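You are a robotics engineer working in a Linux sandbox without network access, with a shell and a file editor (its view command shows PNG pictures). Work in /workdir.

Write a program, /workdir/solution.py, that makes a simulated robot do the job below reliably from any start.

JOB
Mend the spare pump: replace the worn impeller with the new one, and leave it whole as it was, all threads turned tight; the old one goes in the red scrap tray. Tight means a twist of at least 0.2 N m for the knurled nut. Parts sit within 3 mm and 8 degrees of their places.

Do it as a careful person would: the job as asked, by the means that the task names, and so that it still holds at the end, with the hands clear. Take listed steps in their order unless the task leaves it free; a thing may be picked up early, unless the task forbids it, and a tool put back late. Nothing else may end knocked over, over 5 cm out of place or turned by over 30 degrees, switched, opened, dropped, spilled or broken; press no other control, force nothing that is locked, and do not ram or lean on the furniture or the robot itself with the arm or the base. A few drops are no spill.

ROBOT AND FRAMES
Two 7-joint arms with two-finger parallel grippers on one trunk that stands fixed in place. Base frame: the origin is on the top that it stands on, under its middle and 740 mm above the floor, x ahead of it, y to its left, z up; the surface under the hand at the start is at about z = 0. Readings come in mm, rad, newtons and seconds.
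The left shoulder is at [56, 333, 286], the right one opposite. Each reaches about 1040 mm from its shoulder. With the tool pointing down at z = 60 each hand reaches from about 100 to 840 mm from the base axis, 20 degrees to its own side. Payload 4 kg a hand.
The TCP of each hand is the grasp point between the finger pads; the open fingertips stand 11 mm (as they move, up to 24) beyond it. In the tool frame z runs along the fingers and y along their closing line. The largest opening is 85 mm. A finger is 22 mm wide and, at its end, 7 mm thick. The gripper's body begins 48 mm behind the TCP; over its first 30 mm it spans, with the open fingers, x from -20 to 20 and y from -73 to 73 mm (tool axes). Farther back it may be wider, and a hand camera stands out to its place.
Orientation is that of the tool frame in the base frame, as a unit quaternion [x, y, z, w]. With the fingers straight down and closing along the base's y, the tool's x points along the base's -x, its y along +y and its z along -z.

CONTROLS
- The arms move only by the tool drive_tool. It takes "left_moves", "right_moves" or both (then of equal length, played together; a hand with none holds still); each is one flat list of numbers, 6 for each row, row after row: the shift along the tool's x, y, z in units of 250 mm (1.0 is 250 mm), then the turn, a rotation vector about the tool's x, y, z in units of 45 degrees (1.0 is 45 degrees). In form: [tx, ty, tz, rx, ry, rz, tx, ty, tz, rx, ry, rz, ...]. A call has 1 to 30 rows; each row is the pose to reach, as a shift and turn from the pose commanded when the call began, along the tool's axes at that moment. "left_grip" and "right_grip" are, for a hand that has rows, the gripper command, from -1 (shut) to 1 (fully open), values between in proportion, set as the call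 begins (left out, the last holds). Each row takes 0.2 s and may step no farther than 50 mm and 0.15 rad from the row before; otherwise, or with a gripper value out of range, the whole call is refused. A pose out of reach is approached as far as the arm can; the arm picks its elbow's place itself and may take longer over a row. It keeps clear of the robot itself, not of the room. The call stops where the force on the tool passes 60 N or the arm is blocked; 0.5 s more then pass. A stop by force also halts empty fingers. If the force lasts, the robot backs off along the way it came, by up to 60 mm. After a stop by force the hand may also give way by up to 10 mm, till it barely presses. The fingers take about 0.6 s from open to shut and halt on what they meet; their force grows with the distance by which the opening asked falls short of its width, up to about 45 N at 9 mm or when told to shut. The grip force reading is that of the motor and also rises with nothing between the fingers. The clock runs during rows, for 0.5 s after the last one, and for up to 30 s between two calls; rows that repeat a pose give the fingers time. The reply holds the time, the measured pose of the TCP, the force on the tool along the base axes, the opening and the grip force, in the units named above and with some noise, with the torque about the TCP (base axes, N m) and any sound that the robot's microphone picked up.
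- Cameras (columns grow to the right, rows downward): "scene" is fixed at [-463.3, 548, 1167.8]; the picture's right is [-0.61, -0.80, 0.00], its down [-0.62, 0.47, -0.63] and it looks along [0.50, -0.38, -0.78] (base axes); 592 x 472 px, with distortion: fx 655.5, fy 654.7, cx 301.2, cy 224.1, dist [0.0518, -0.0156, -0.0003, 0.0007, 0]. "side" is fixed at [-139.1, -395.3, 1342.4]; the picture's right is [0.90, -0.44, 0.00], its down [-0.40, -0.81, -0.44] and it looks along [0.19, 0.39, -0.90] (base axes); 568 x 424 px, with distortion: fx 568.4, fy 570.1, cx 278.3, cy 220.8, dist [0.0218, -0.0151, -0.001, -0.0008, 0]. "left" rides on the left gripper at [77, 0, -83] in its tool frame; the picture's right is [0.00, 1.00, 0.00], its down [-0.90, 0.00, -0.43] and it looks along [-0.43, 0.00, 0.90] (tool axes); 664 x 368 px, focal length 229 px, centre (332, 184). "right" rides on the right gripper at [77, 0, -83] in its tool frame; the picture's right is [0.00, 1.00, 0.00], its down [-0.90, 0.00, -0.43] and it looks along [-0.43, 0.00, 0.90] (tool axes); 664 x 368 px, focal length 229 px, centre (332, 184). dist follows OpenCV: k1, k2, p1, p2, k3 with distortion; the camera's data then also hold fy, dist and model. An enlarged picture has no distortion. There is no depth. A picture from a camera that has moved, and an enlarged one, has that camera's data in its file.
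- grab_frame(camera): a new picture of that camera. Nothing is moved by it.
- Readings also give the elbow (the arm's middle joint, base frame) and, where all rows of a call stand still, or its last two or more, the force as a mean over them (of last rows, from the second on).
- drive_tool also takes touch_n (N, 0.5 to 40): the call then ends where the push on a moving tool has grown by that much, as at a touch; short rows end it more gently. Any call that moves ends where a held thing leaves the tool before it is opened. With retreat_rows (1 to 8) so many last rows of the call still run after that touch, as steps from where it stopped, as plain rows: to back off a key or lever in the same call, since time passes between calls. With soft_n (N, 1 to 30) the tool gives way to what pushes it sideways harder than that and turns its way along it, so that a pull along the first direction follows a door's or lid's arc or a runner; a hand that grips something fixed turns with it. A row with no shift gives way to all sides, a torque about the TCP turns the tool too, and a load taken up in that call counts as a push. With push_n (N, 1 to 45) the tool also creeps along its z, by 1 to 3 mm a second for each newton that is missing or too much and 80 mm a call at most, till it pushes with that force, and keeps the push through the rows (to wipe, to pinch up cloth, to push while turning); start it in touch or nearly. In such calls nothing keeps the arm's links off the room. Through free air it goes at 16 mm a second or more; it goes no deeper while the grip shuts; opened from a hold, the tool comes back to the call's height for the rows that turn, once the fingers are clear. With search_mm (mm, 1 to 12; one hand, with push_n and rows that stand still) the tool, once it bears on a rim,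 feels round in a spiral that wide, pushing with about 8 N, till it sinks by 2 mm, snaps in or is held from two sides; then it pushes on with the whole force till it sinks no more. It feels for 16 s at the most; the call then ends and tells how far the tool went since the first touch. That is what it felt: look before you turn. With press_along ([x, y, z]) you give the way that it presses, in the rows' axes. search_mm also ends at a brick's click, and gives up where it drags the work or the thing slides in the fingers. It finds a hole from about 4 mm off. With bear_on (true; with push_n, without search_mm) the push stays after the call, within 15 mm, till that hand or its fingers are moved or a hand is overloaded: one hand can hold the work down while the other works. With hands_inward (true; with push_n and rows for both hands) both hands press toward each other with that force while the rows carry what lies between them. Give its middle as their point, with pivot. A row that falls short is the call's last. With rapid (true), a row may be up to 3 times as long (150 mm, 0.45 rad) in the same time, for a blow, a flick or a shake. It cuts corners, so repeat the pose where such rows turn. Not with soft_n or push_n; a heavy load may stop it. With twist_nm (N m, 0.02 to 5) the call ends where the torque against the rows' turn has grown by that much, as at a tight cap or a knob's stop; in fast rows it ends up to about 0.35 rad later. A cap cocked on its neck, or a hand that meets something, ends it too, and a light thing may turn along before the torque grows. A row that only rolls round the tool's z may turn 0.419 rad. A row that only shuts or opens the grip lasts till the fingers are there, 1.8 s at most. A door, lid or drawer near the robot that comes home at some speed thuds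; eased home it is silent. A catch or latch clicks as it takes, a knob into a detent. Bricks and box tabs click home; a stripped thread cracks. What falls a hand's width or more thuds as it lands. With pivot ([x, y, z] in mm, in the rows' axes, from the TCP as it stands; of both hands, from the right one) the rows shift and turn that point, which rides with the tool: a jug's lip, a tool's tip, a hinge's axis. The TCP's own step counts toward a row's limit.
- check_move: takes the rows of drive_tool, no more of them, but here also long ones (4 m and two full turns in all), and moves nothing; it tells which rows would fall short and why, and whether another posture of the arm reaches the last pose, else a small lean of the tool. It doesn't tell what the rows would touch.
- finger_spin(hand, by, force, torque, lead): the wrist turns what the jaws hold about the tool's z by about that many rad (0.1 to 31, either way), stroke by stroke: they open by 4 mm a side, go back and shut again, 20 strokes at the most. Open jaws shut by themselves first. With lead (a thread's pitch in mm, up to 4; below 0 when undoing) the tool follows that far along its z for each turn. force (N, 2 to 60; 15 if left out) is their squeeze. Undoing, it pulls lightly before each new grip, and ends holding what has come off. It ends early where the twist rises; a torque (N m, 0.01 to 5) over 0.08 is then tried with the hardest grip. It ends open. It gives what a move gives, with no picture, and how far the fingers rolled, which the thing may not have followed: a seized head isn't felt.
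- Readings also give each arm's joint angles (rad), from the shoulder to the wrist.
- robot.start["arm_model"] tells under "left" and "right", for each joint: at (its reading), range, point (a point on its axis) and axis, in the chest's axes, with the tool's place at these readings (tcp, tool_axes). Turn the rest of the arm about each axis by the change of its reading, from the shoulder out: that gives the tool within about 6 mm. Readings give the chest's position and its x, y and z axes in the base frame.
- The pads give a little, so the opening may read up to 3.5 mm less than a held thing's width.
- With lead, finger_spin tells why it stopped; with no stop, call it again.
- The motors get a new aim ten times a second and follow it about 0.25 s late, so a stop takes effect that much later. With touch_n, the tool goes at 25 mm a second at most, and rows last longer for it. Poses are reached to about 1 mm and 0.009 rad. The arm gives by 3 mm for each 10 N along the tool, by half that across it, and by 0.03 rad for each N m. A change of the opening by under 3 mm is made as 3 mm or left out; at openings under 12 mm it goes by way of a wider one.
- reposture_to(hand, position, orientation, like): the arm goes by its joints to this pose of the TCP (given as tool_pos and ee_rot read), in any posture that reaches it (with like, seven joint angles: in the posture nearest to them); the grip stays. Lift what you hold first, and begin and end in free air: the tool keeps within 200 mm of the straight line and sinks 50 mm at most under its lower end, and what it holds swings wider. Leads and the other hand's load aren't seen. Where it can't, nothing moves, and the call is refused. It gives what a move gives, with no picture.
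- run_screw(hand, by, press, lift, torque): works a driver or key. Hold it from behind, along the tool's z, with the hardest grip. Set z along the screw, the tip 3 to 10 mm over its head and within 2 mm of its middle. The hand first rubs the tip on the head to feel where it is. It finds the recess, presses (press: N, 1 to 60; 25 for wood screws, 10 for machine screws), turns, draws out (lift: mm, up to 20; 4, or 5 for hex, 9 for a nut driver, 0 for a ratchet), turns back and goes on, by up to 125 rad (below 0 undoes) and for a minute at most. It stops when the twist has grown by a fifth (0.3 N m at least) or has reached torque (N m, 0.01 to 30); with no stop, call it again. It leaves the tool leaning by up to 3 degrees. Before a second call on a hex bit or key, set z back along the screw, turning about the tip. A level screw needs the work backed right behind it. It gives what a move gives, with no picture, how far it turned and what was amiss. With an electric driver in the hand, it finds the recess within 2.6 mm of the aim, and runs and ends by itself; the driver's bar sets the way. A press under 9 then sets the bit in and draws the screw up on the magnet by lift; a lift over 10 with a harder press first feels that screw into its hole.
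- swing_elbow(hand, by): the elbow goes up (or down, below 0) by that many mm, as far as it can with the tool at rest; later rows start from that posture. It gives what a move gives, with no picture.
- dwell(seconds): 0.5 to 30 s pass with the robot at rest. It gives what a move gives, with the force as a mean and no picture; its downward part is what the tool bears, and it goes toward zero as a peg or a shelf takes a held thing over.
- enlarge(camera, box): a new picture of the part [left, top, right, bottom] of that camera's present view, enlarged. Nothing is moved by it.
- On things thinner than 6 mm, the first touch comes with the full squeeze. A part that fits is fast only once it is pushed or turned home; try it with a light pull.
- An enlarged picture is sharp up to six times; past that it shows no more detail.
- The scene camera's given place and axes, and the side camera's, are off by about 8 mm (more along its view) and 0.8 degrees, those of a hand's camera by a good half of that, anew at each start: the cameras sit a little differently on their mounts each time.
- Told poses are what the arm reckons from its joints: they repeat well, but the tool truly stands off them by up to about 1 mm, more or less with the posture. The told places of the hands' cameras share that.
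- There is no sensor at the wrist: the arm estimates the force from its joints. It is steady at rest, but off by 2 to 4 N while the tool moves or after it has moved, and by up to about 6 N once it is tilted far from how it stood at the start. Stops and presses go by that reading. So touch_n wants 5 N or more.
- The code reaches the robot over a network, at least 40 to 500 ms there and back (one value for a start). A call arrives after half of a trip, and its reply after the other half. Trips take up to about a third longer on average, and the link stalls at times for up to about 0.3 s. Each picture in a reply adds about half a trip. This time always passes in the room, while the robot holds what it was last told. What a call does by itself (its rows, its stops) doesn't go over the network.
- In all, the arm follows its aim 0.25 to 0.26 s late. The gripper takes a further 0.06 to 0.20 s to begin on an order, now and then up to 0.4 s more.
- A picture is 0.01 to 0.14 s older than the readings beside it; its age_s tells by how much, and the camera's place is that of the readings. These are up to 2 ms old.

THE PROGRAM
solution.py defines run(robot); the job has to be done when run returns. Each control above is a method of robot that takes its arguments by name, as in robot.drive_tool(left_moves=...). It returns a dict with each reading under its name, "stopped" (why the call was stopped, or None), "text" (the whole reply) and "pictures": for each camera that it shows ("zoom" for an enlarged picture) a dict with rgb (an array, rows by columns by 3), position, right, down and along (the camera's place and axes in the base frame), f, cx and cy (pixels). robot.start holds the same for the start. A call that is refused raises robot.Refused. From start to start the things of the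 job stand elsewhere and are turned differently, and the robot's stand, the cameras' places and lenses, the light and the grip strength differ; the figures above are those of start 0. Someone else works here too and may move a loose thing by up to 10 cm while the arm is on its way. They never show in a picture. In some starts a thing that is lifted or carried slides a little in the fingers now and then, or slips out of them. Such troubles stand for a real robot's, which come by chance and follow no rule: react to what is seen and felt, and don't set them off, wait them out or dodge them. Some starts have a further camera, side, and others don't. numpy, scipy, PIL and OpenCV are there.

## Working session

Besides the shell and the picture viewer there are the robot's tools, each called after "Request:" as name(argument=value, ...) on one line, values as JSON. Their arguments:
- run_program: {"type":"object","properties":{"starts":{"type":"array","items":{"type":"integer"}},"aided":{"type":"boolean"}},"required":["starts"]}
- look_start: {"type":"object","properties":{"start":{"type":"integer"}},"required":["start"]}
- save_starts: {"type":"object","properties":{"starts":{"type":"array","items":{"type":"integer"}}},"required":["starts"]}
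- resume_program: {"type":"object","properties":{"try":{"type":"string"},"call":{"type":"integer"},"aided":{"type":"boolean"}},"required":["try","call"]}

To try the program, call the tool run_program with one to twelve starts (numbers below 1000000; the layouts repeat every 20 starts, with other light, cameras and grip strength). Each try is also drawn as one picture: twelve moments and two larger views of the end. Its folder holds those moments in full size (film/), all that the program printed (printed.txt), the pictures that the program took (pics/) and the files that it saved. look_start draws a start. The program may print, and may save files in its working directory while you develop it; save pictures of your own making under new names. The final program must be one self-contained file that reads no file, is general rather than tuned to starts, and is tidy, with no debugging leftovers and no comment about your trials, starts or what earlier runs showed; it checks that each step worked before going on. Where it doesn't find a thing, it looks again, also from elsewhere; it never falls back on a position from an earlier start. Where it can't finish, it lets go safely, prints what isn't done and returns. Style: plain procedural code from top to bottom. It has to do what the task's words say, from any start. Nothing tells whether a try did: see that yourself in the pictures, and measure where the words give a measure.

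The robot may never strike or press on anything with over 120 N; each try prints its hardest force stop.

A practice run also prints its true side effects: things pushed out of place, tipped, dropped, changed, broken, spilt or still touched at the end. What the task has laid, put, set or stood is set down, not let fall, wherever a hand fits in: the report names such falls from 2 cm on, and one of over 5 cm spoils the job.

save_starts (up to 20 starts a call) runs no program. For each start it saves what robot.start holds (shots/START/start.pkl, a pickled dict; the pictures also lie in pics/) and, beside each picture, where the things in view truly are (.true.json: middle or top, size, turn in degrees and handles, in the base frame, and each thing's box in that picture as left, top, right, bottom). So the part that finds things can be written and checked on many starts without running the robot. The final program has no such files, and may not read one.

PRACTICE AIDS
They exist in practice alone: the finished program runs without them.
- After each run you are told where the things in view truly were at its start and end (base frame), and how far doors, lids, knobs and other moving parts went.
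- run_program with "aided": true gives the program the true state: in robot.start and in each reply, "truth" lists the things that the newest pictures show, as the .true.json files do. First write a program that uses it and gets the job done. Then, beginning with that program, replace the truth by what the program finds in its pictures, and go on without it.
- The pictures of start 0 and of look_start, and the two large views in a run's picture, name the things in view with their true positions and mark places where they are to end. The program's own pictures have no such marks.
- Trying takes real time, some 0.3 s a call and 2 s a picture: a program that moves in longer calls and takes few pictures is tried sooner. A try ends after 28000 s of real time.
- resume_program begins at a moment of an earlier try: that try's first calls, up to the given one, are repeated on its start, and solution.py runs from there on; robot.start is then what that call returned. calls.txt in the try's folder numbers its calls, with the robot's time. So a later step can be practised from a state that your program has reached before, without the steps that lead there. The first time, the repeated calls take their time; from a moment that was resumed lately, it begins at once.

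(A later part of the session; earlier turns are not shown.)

Request:
run_program(starts=[69,67,71,62,66], aided=true)

```text
start 69: the program ran to its end; ended at 410 s after 173 calls; force stops 0; side effects: none; picture: runs/025_start69/film.png
truly, at the start (base frame, mm): new impeller middle [296.0, 102.0, 13.0], turned 48.0 degrees; wear plate middle [325.0, -170.0, 53.0], turned -45.0 degrees; pump cover middle [318.0, -177.0, 66.0], turned -45.0 degrees; knurled nut middle [377.0, -184.0, 63.0], turned -45.0 degrees; knurled nut middle [311.0, -117.0, 63.0], turned -45.0 degrees; knurled nut middle [287.0, -208.0, 63.0], turned -45.0 degrees; worn impeller middle [325.0, -170.0, 45.0], turned -45.0 degrees; red scrap tray top [502.0, -375.0, 4.0], turned -45.0 degrees; leaflet middle [573.0, -28.0, 133.0], turned -55.0 degrees; scrap tray middle [502.0, -375.0, 15.0], turned -45.0 degrees
truly, at the end (base frame, mm): new impeller middle [296.0, 102.0, 13.0], turned 48.0 degrees; wear plate middle [325.0, -170.0, 53.0], turned -45.0 degrees; pump cover middle [318.0, -177.0, 66.0], turned -45.0 degrees; knurled nut middle [377.0, -184.0, 63.0], turned -45.0 degrees; knurled nut middle [196.0, 247.0, 8.0], turned -131.0 degrees; knurled nut middle [287.0, -208.0, 63.0], turned -45.0 degrees; worn impeller middle [325.0, -170.0, 45.0], turned -45.0 degrees; red scrap tray top [502.0, -375.0, 4.0], turned -45.0 degrees; parts box middle [262.0, 389.0, 58.0], turned -40.0 degrees
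Stopped: the knurled nut slipped out of the fingers
Not done: open the pump; scrap the worn impeller; put in the new impeller; put back the wear plate and the cover; tighten the nuts
calls 173 clock 410.2

start 67: the program ran to its end; ended at 1107 s after 341 calls; force stops 0; side effects: none; picture: runs/025_start67/film.png
truly, at the start (base frame, mm): new impeller middle [567.0, 372.0, 13.0], turned -170.0 degrees; wear plate middle [290.0, 134.0, 53.0], turned -135.0 degrees; pump cover middle [283.0, 141.0, 66.0], turned -135.0 degrees; knurled nut middle [276.0, 82.0, 63.0], turned -135.0 degrees; knurled nut middle [342.0, 148.0, 63.0], turned -135.0 degrees; knurled nut middle [252.0, 173.0, 63.0], turned -135.0 degrees; worn impeller middle [290.0, 134.0, 45.0], turned -135.0 degrees; red scrap tray top [209.0, 260.0, 4.0], turned 135.0 degrees; leaflet middle [512.0, -48.0, 133.0], turned -128.0 degrees; scrap tray middle [209.0, 260.0, 15.0], turned 135.0 degrees
truly, at the end (base frame, mm): new impeller middle [567.0, 372.0, 13.0], turned -170.0 degrees; wear plate middle [290.0, 134.0, 53.0], turned -135.0 degrees; pump cover middle [283.0, 141.0, 66.0], turned -135.0 degrees; knurled nut middle [276.0, 82.0, 63.0], turned -135.0 degrees; knurled nut middle [394.0, 224.0, 8.0], turned -5.0 degrees; knurled nut middle [252.0, 173.0, 63.0], turned -135.0 degrees; worn impeller middle [290.0, 134.0, 45.0], turned -135.0 degrees; red scrap tray top [209.0, 260.0, 4.0], turned 135.0 degrees
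90/90 180/180 0/0 0/0 The pump is mended.
calls 341 clock 1106.7

start 71: the program ran to its end; ended at 1531 s after 454 calls; force stops 0; side effects: none; picture: runs/025_start71/film.png
truly, at the start (base frame, mm): new impeller middle [318.0, 496.0, 13.0], turned -111.0 degrees; wear plate middle [210.0, 250.0, 53.0], turned -90.0 degrees; pump cover middle [200.0, 250.0, 66.0], turned -90.0 degrees; knurled nut middle [237.0, 203.0, 63.0], turned -90.0 degrees; knurled nut middle [237.0, 297.0, 63.0], turned -90.0 degrees; knurled nut middle [156.0, 250.0, 63.0], turned -90.0 degrees; worn impeller middle [210.0, 250.0, 45.0], turned -90.0 degrees; red scrap tray top [190.0, -20.0, 4.0], turned -90.0 degrees; leaflet middle [543.0, 247.0, 133.0], turned -91.0 degrees; parts box middle [560.0, 690.0, 58.0], turned -85.0 degrees; scrap tray middle [190.0, -20.0, 15.0], turned -90.0 degrees
truly, at the end (base frame, mm): new impeller middle [318.0, 496.0, 13.0], turned -111.0 degrees; wear plate middle [210.0, 250.0, 53.0], turned -90.0 degrees; pump cover middle [200.0, 250.0, 66.0], turned -90.0 degrees; knurled nut middle [237.0, 203.0, 63.0], turned -90.0 degrees; knurled nut middle [294.0, 105.0, 13.0], turned 90.0 degrees; knurled nut middle [156.0, 250.0, 63.0], turned -90.0 degrees; worn impeller middle [210.0, 250.0, 45.0], turned -90.0 degrees; red scrap tray top [190.0, -20.0, 4.0], turned -90.0 degrees
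0/0 0/0 90/0 Stopped: the knurled nut is not where it was
Not done: open the pump; scrap the worn impeller; put in the new impeller; put back the wear plate and the cover; tighten the nuts
calls 434 clock 1530.9

start 62: the program ran to its end; ended at 1507 s after 403 calls; force stops 0; side effects: none; picture: runs/025_start62/film.png
truly, at the start (base frame, mm): new impeller middle [205.0, 98.0, 13.0], turned -63.0 degrees; wear plate middle [260.0, -200.0, 53.0], turned -90.0 degrees; pump cover middle [250.0, -200.0, 66.0], turned -90.0 degrees; knurled nut middle [287.0, -247.0, 63.0], turned -90.0 degrees; knurled nut middle [287.0, -153.0, 63.0], turned -90.0 degrees; knurled nut middle [206.0, -200.0, 63.0], turned -90.0 degrees; red scrap tray top [240.0, -470.0, 4.0], turned -90.0 degrees; scrap tray middle [240.0, -470.0, 15.0], turned -90.0 degrees; leaflet middle [568.0, -264.0, 133.0], turned -100.0 degrees; parts box middle [610.0, 240.0, 58.0], turned -85.0 degrees; thread tape middle [620.0, -680.0, 8.0], turned -90.0 degrees
truly, at the end (base frame, mm): new impeller middle [205.0, 98.0, 13.0], turned -63.0 degrees; wear plate middle [260.0, -200.0, 53.0], turned -90.0 degrees; pump cover middle [250.0, -200.0, 66.0], turned -90.0 degrees; knurled nut middle [287.0, -247.0, 63.0], turned -90.0 degrees; knurled nut middle [255.0, -70.0, 8.0], turned 142.0 degrees; knurled nut middle [206.0, -200.0, 63.0], turned -90.0 degrees; red scrap tray top [240.0, -470.0, 4.0], turned -90.0 degrees
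90/90 180/180 0/0 0/0 The pump is mended.
calls 403 clock 1507.0

start 66: the program ran to its end; ended at 967 s after 350 calls; force stops 0; side effects: none; picture: runs/025_start66/film.png
truly, at the start (base frame, mm): new impeller middle [179.0, 196.0, 13.0], turned 90.0 degrees; wear plate middle [210.0, 50.0, 53.0], turned -90.0 degrees; pump cover middle [200.0, 50.0, 66.0], turned -90.0 degrees; knurled nut middle [237.0, 3.0, 63.0], turned -90.0 degrees; knurled nut middle [237.0, 97.0, 63.0], turned -90.0 degrees; knurled nut middle [156.0, 50.0, 63.0], turned -90.0 degrees; worn impeller middle [210.0, 50.0, 45.0], turned -90.0 degrees; red scrap tray top [190.0, -220.0, 4.0], turned -90.0 degrees; parts box middle [560.0, 490.0, 58.0], turned -85.0 degrees; leaflet middle [495.0, -69.0, 133.0], turned -96.0 degrees; scrap tray middle [190.0, -220.0, 15.0], turned -90.0 degrees
truly, at the end (base frame, mm): new impeller middle [179.0, 196.0, 13.0], turned 90.0 degrees; wear plate middle [210.0, 50.0, 53.0], turned -90.0 degrees; pump cover middle [200.0, 50.0, 66.0], turned -90.0 degrees; knurled nut middle [237.0, 3.0, 63.0], turned -90.0 degrees; knurled nut middle [412.0, 310.0, 10.0], turned -56.0 degrees; knurled nut middle [156.0, 50.0, 63.0], turned -90.0 degrees; worn impeller middle [210.0, 50.0, 45.0], turned -90.0 degrees; red scrap tray top [190.0, -220.0, 4.0], turned -90.0 degrees
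90/90 180/180 41/180 180/172 90/90 41/40 The pump is mended.
calls 350 clock 966.9
```

```bash
cd /workdir && wc -l dev/core.py && sed -n 1,420p dev/core.py
```

```text
1316 dev/core.py
"""Mend the spare pump: open it, swap the worn impeller for the new one, close it, tighten the nuts.

All things are found with the hand cameras, by fitting their edges to enlarged pictures.
Lengths are in mm and angles in rad. A pose is [x, y, z of the thing's underside, yaw].
"""
from contextlib import suppress
from functools import cache
from itertools import product
from operator import itemgetter
from types import SimpleNamespace as Record

import cv2
import numpy as np
from scipy.ndimage import binary_dilation, binary_opening, distance_transform_edt
from scipy.optimize import least_squares
from scipy.spatial.transform import Rotation

UPPER_ARM, FOREARM, WRIST_TO_TCP, SHOULDER_Z = 420.8, 314.3, 309.5, 285.8
FINGERTIP = 24.0        # how far the nearly shut fingers reach beyond the TCP
CARRY_Z = 138.0         # TCP height at which a held part clears the pump
HIGH_Z = 345.0          # TCP height at which it clears everything on the bench
LEANS = (0.0, -0.17, 0.17, -0.35, 0.35)
STUD_RADIUS, STUD_ANGLES = 54.0, np.radians([60, 180, 300])
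PITCH = 1.0
THREAD = 6.0            # a nut's travel from the thread's start to its seat
TIGHT = 0.25            # N m; the job asks for 0.2
TIP_LEAN, MOST_LEAN = -0.2, 1.28    # a tipped part is gripped at the first and set down at up to the second
TRAY_FLOOR = 4.0
GOOD_FIT = 0.35         # edge agreement that confirms a thing at its expected place
SURE_FIT = 0.55         # and that tells it from other things anywhere
LOST_FIT = 0.45         # the same from three sides
NO_MATCH = (0.0, None, None)
FAR_LIMIT = 320.0       # beyond this, from the pump along its motor, the bench's back wall is near
CELL = 4.0              # of the bench map
FIRST_STATIONS = [(330, 220), (330, -220), (250, 0), (230, 380), (230, -380)]


class Trouble(Exception):
    """A step can't be done."""


class Barred(Trouble):
    """The hand has no room at a place."""


class Lost(Trouble):
    """A part has slipped out of the fingers or is not where it should be."""


# ---------------------------------------------------------------- geometry

def wrap(angle, period=2 * np.pi):
    return (angle + period / 2) % period - period / 2


def spun(yaw):
    return Rotation.from_euler('z', yaw).as_matrix()


def heading(angle):
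    return np.array([np.cos(angle), np.sin(angle)])


def apart(points, point):
    """Level distance."""
    return np.linalg.norm(np.asarray(points)[..., :2] - np.asarray(point)[:2], axis=-1)


def grid(centre, n, step, z):
    line = np.arange(-n, n + 1) * step
    x, y = np.meshgrid(line + centre[0], line + centre[1], indexing='ij')
    return np.dstack([x, y, np.full(x.shape, z)])


def placed(edges, pose):
    """Edge points are rows of a position and a level normal."""
    turn = spun(pose[3])
    return np.c_[edges[:, :3] @ turn.T + pose[:3], edges[:, 3:] @ turn.T]


def relative(points, pose):
    """Points in the axes of a pose."""
    return (np.asarray(points)[..., :2] - pose[:2]) @ spun(pose[3])[:2, :2]


def ring(radius, z, n, centre=(0, 0)):
    normal = heading(np.linspace(0, 2 * np.pi, n, endpoint=False)).T
    return np.c_[centre + radius * normal, np.full(n, z), normal, np.zeros(n)]


def square(half, z, n):
    side = np.array([[half, t * half, z, 1, 0, 0] for t in np.linspace(-0.75, 0.75, n)])
    return np.vstack([placed(side, [0, 0, 0, k * np.pi / 2]) for k in range(4)])


def at_studs(radius, z, n):
    return np.vstack([ring(radius, z, n, STUD_RADIUS * heading(a)) for a in STUD_ANGLES])


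def stud_pose(pump, k):
    return np.array([*(pump[:2] + STUD_RADIUS * heading(pump[3] + STUD_ANGLES[k])), NUT.seat, 0])


# Shapes. edges: the sharp ones, as seen from above; solid: its cylinders (radius, from, to), the
# widest first; period: the turn after which it looks the same (0 if round); marks: the radius of
# the edges that show its turn; step: of the search; hold: TCP height over its underside when
# gripped; seat and entry: its underside's height at home in the pump, and just clear of it.
NUT = Record(edges=np.vstack([ring(13, 14.4, 44), ring(3.2, 15, 40)]),
             solid=[(12.7, 5.5, 15), (6.6, 0, 5.5)], bore=3.2, radius=13, height=15, tilt=0,
             period=0, marks=0, step=0.4, hold=27, width=25.7, opening=38, seat=56, entry=71)
COVER = Record(edges=np.vstack([ring(46, 8, 60), ring(13.6, 36, 40), ring(17.6, 36, 20),
                                at_studs(11.5, 8, 16), at_studs(3.6, 8, 16)]),
               solid=[(46, 0, 8), (17.6, 8, 36)], bore=13.6, radius=66, height=36, tilt=0,
               period=2 * np.pi / 3, marks=54, step=1.0, hold=38, width=34.8, opening=52, seat=48, entry=72)
PLATE = Record(edges=np.vstack([ring(34, 2, 60), ring(9.1, 18, 40), ring(12.7, 18, 16)]),
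               solid=[(34, 0, 2), (12.7, 2, 18)], bore=9.1, radius=34, height=18, tilt=0,
               period=0, marks=0, step=0.7, hold=29, width=25.6, opening=42, seat=44, entry=62)
IMPELLER = Record(edges=np.vstack([ring(27, 2, 44), ring(7.5, 25.5, 20), square(3.9, 26, 10)]),
                  solid=[(27, 0, 2), (7.8, 2, 26)], bore=4.4, radius=27, height=26, tilt=0,
                  period=np.pi / 2, marks=5, step=0.5, hold=37.5, width=15.8, opening=32, seat=32, entry=52)
PUMP = Record(edges=np.vstack([ring(46, 56, 30), ring(13.6, 84, 20), at_studs(12.7, 70.5, 20)]),
              radius=67, height=84, period=2 * np.pi / 3, marks=54, step=1.5,
              middle=(60, 0), half_size=(130, 68))
TRAY = Record(radius=96, middle=(0, 0), half_size=(75, 60))
MAP = grid((400, 0), 210, CELL, 0.0)[80:340]


def tipped(shape, tilt):
    """The shape tipped toward its x, with the point to grip over its pose. Its edges depend on the view."""
    turn, grasp = Rotation.from_euler('y', tilt).as_matrix(), shape.height - 6
    ends = np.vstack([ring(r, z - grasp, 24)[:, :3] for r, *span in shape.solid for z in span]) @ turn.T
    lift = -ends[:, 2].min()
    round_about_z = abs(np.sin(tilt)) < 0.01
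    return Record(**{**vars(shape), 'edges': None, 'tilt': tilt, 'turn': turn, 'origin': [0, 0, lift] - grasp * turn[:, 2],
                     'radius': apart(ends, (0, 0)).max(), 'height': np.ptp(ends[:, 2]), 'hold': max(lift, 8) + 17,
                     'period': 0 if round_about_z else 2 * np.pi, 'marks': 9, 'step': max(shape.step, 0.9)})


def attitudes(shape):
    """The ways in which a part may lie after a fall."""
    return [tipped(shape, tilt) for tilt in ((0, 0.73, np.pi / 2, np.pi) if shape is NUT else (0, 0.2, 0.4, 0.6))]


# ---------------------------------------------------------------- arm motion

def make_arm(robot, name):
    """p and R are the commanded pose of the TCP; mount corrects the camera's told place."""
    picture = robot.start['pictures'][name]
    foot = np.array(robot.start['arm_model'][name]['point'][0][:2])
    arm = Record(robot=robot, name=name, reply=robot.start, foot=foot, side=np.sign(foot[1]),
                 yaw=0.0, lean=0.0, parked=False, load=None, offset=None,
                 mount=np.zeros(6), pump=None, wood=None)
    resync(arm)
    arm.lens = Record(at=(picture['position'] - arm.p) @ arm.R, axes=arm.R.T @ camera_axes(picture),
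                      f=picture['f'], centre=np.array([picture['cx'], picture['cy']]),
                      size=np.array(picture['rgb'].shape[1::-1]))
    return arm


def reading(arm, key):
    return np.array(arm.reply[f'{arm.name}_{key}'], float)


def measured(arm):
    return reading(arm, 'tool_pos'), Rotation.from_quat(reading(arm, 'ee_rot')).as_matrix()


def measured_yaw(arm):
    across = measured(arm)[1][:, 1]
    return arm.yaw + wrap(np.arctan2(-across[0], across[1]) - arm.yaw)


def resync(arm):
    arm.p, arm.R = measured(arm)
    arm.yaw = measured_yaw(arm)


def tool_axes(yaw, lean=0.0):
    """Fingers down, the camera on the side of -heading(yaw), leaning about the closing line."""
    return spun(yaw) @ Rotation.from_euler('y', lean).as_matrix() @ np.diag([-1.0, 1.0, -1.0])


def bearing(arm, p):
    return np.arctan2(p[1] - arm.foot[1], p[0] - arm.foot[0])


def easy_yaw(arm, p):
    """The yaw with the wrist in the middle of its range."""
    return bearing(arm, p) + np.pi


def reach_limits(z, lean=0.0):
    """Least and greatest distance of the TCP from the arm's foot."""
    up = z + WRIST_TO_TCP * np.cos(lean) - SHOULDER_Z
    return np.sqrt(np.maximum(np.array([252.0, 718.0]) ** 2 - up ** 2, 0)) + WRIST_TO_TCP * np.sin(lean)


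def reaches(arm, points, z, lean=0.0):
    distance = apart(points, arm.foot)
    return (distance > max(reach_limits(z, lean)[0], 120)) & (distance < reach_limits(max(z, CARRY_Z), lean)[1])


def hop(arm, p, yaw, lean=0.0):
    """Go by the joints to a pose, with the elbow straight up."""
    out = apart(p, arm.foot) - WRIST_TO_TCP * np.sin(lean)
    up = p[2] + WRIST_TO_TCP * np.cos(lean) - SHOULDER_Z
    elbow = np.arccos(np.clip((out ** 2 + up ** 2 - UPPER_ARM ** 2 - FOREARM ** 2) / (2 * UPPER_ARM * FOREARM), -1, 1))
    shoulder = np.arctan2(out, up) - np.arctan2(FOREARM * np.sin(elbow), UPPER_ARM + FOREARM * np.cos(elbow))
    like = [-arm.side * bearing(arm, p), shoulder, 0, elbow, 0, np.pi - shoulder - elbow - lean,
            -arm.side * wrap(yaw - easy_yaw(arm, p))]
    p, R = np.array(p[:3], float), tool_axes(yaw, lean)
    arm.reply = arm.robot.reposture_to(hand=arm.name, position=p.tolist(), like=np.array(like).tolist(),
                                       orientation=Rotation.from_matrix(R).as_quat().tolist())
    arm.p, arm.R, arm.yaw, arm.lean, arm.parked = p, R, yaw, lean, False
    if arm.reply['stopped']:
        resync(arm)
        check_load(arm)
        raise Trouble(f'the {arm.name} arm was stopped: {arm.reply["stopped"]}')


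def in_reach(arm, p, z):
    """The point nearest to p at this height that the upright hand can go to."""
    least, most = reach_limits(z)
    distance = np.clip(apart(p, arm.foot), max(least + 5, 180), most)
    return np.array([*(arm.foot + distance * heading(bearing(arm, p))), z])


def way_points(arm, p, yaw, n):
    """Positions and yaws that divide the straight way to a pose into n parts."""
    turns = np.linspace(wrap(arm.yaw - easy_yaw(arm, arm.p)), wrap(yaw - easy_yaw(arm, p)), n + 1)
    points = [in_reach(arm, q, q[2]) for q in np.linspace(arm.p, p[:3], n + 1)]
    return [(q, easy_yaw(arm, q) + turn) for q, turn in zip(points, turns)][1:-1]


def glide(arm, p, yaw, lean=0.0):
    """Go to a pose in short hops, since a long one would swing out in an arc."""
    for q, turn in way_points(arm, p, yaw, int(abs(bearing(arm, p) - bearing(arm, arm.p)) / 0.6) + 1):
        hop(arm, q, turn, lean)
    hop(arm, p, yaw, lean)


def rows(shift, turn, n):
    return (np.arange(1, n + 1)[:, None] / n * np.r_[shift / 250, turn / (np.pi / 4)]).ravel().tolist()


def can_move(arm, shift, turn=0.0):
    """Whether a shift (base axes) and a turn of the yaw are in reach."""
    moves = rows(np.array(shift) @ arm.R, np.array([0, 0, -turn]), 5)
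    return 'every row is in reach' in arm.robot.check_move(**{f'{arm.name}_moves': moves})['text']


def drive(arm, shift, turn, n, **options):
    """Shift and turn in the tool's axes, in n rows. False if the move ended early."""
    arm.reply = arm.robot.drive_tool(**{f'{arm.name}_moves': rows(shift, turn, n)}, **options)
    arm.p, arm.R = arm.p + arm.R @ shift, arm.R @ Rotation.from_rotvec(turn).as_matrix()
    done = not arm.reply['stopped'] and not any('out of reach' in key for key in arm.reply)
    if not done or 'push_n' in options or np.linalg.norm(measured(arm)[0] - arm.p) > 3:
        resync(arm)
    check_load(arm)
    return done


def go(arm, p, yaw=None, step=45.0, **options):
    """Move along a straight line."""
    arm.yaw = arm.yaw if yaw is None else arm.yaw + wrap(yaw - arm.yaw)
    shift = (np.array(p[:3]) - arm.p) @ arm.R
    turn = Rotation.from_matrix(arm.R.T @ tool_axes(arm.yaw, arm.lean)).as_rotvec()
    n = max(min(np.linalg.norm(shift) / step, 29), np.linalg.norm(turn) / 0.14)
    return drive(arm, shift, turn, int(n) + 1, **options)


def go_to_height(arm, z, **options):
    return go(arm, [*arm.p[:2], z], **options)


def settle(arm, p, within=0.4):
    """Move till the measured position is p, or something is touched."""
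    for _ in range(4):
        miss = measured(arm)[0] - p[:3]
        if np.hypot(*miss[:2]) < within and abs(miss[2]) < 1.2:
            return
        arm.p = measured(arm)[0]
        if not go(arm, p, touch_n=10):
            return


def roll(arm, yaw, rise=0.0, **options):
    """Turn the upright tool to this yaw; returns how far it went."""
    start, turn = arm.yaw, yaw - arm.yaw
    arm.yaw += turn / 2
    if drive(arm, np.array([0, 0, -rise]), np.array([0, 0, -turn]), int(abs(turn) / 0.4) + 1, **options):
        arm.yaw = yaw
    return arm.yaw - start


def set_fingers(arm, width):
    arm.load = None
    drive(arm, np.zeros(3), np.zeros(3), 1, **{f'{arm.name}_grip': min(width / 42.5 - 1, 1.0)})


def holds(arm, part):
    return abs(reading(arm, 'grip_width') - part.shape.width) < 3


def check_load(arm):
    part = arm.load
    if part and (not holds(arm, part) or 'left the' in (arm.reply['stopped'] or '')):
        arm.load = None
        part.pose[:3] = [*measured(arm)[0][:2], 0]
        raise Lost(f'the {part.name} slipped out of the fingers')


# ---------------------------------------------------------------- pictures

def camera_axes(picture):
    return np.array([picture['right'], picture['down'], picture['along']], float).T


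def mounted(view, mount):
    at, axes = view.told
    view.at, view.axes = at + axes @ mount[:3], axes @ Rotation.from_rotvec(mount[3:]).as_matrix()
    return view


def project(view, points):
    local = (points - view.at) @ view.axes
    return view.centre + view.f * local[..., :2] / np.maximum(local[..., 2:], 1.0)


def on_level(view, pixel, z):
    ray = view.axes @ np.r_[(pixel - view.centre) / view.f, 1]
    return view.at + ray * (z - view.at[2]) / ray[2]


def sample(view, image, points):
    pixels = (project(view, points) - 0.5).astype(np.float32)
    return cv2.remap(image, pixels[..., 0], pixels[..., 1], cv2.INTER_LINEAR, borderMode=cv2.BORDER_REPLICATE)


def pixel_size(view, point):
    return np.linalg.norm(point[:3] - view.at) / view.f


def look(arm, pose=None, radius=0.0, height=0.0):
    """A picture of the hand's camera, enlarged to an upright cylinder at the pose."""
    p, R = measured(arm)
    lens, half, middle = arm.lens, arm.lens.size / 2, arm.lens.size / 2
    if pose is not None:
        camera = mounted(Record(told=(p + R @ lens.at, R @ lens.axes), f=lens.f, centre=lens.centre), arm.mount)
        outline = placed(np.vstack([ring(radius, 0, 24), ring(radius, height, 24)]), pose)
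        pixels = project(camera, outline[:, :3]).clip(0, lens.size)
        half = half * np.clip((np.ptp(pixels, axis=0) / lens.size).max(), 1 / 6, 1)
        middle = np.clip((pixels.min(0) + pixels.max(0)) / 2, half, lens.size - half)
    box = np.r_[middle - half, middle + half].round().astype(int).tolist()
    picture = arm.robot.enlarge(camera=arm.name, box=box)['pictures']['zoom']
    return make_view(picture, arm.mount, (p, R), reading(arm, 'grip_width'))


def make_view(picture, mount, tool, opening):
    view = Record(rgb=picture['rgb'], f=picture['f'], centre=np.array([picture['cx'], picture['cy']]),
                  told=(np.array(picture['position'], float), camera_axes(picture)), tool=tool, opening=opening)
    view.tone = cv2.GaussianBlur(np.sqrt(view.rgb.astype(np.float32) + 6), (0, 0), 0.9)
    return mounted(view, mount)


def visible(view, points):
    """Which points are in the picture and not behind a finger."""
    pixels = project(view, points)
    seen = ((pixels > 2) & (pixels < np.array(view.rgb.shape[1::-1]) - 2)).all(-1)
    p, R = view.tool
    eye, ray = (view.at - p) @ R, (points - view.at) @ R
    for x in (11, 0, -11):
        at = eye + ray * np.clip((eye[0] - x) / np.maximum(-ray[..., :1], 1e-3), 0, 1)
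        back, out = FINGERTIP + 1 - at[..., 2], np.abs(at[..., 1]) - view.opening / 2
        seen &= ~((np.abs(at[..., 0]) < 12) & (back > 0) & (out > -1) & (out < 9 + 0.6 * back))
    return seen


def outline(view, shape, pose):
    """The shape's edges. Of a tipped one, those rims and flanks of its solid that the view shows."""
    if shape.edges is not None:
        return shape.edges
    eye = ((view.at - pose[:3]) @ spun(pose[3]) - shape.origin) @ shape.turn
    top = max(high for _, _, high in shape.solid)
    circles = [(r, z) for r, *span in shape.solid for z in span] + [(shape.bore, 0), (shape.bore, top)]
    rims = np.vstack([ring(r, z, int(np.clip(4 * r, 30, 70))) for r, z in circles])
    aside = heading(np.arctan2(eye[1], eye[0]) + np.pi / 2)
    flanks = [[*(side * r * aside), z] for r, low, high in shape.solid for side in (-1, 1) for z in np.arange(low + 1, high, 1.5)]
    points = np.vstack([rims[:, :3], flanks])
    tangents = np.vstack([np.cross([0, 0, 1], rims[:, 3:]), np.tile([0, 0, 1], (len(flanks), 1))])
    rays = (eye - points) / np.linalg.norm(eye)
    probes = points + np.geomspace(0.7, 40, 14)[:, None, None] * rays
    hidden = np.any([(apart(probes, (0, 0)) < r - 0.1) & (probes[..., 2] > low + 0.1) & (probes[..., 2] < high - 0.1)
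                     for r, low, high in shape.solid], axis=(0, 1))
    normals = np.cross(tangents, rays) @ shape.turn.T * [1, 1, 0]
    size = np.linalg.norm(normals, axis=1, keepdims=True)
    return np.c_[points @ shape.turn.T + shape.origin, normals / (size + 1e-9)][~hidden & (size[:, 0] > 0.35)]


def edge_field(view, points, step):
    """Edges on a level grid: complex numbers up to size 1, at twice the angle of the normal."""
    blur = 0.6 * step / pixel_size(view, points.mean((0, 1)))
    top = sample(view, cv2.GaussianBlur(view.tone, (0, 0), blur), points)
    slope = (cv2.Scharr(top, -1, 0, 1) + 1j * cv2.Scharr(top, -1, 1, 0)) / 32
    field = (slope * slope).mean(2)
    return (field / (np.abs(field) + 0.015) * visible(view, points)).astype(np.complex64)


def search(views, shapes, guess, reach, turn=np.pi, heights=(0,), count=1):
    """Where, within reach and turn of the guess and at these heights over it, the edges of the
    shapes match best. Gives (shape, pose) pairs, the likeliest first, and the step of the search."""
    step = max(shapes[0].step, pixel_size(views[0], guess), reach / 150)
    n, margin = int(reach / step) + 1, int(max(shape.radius for shape in shapes) / step) + 2

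    @cache
    def field(k, layer):
        return edge_field(views[k], grid(guess, n + margin, step, guess[2] + layer * step), step)

    matches = []
    for shape, height in product(shapes, heights):
```

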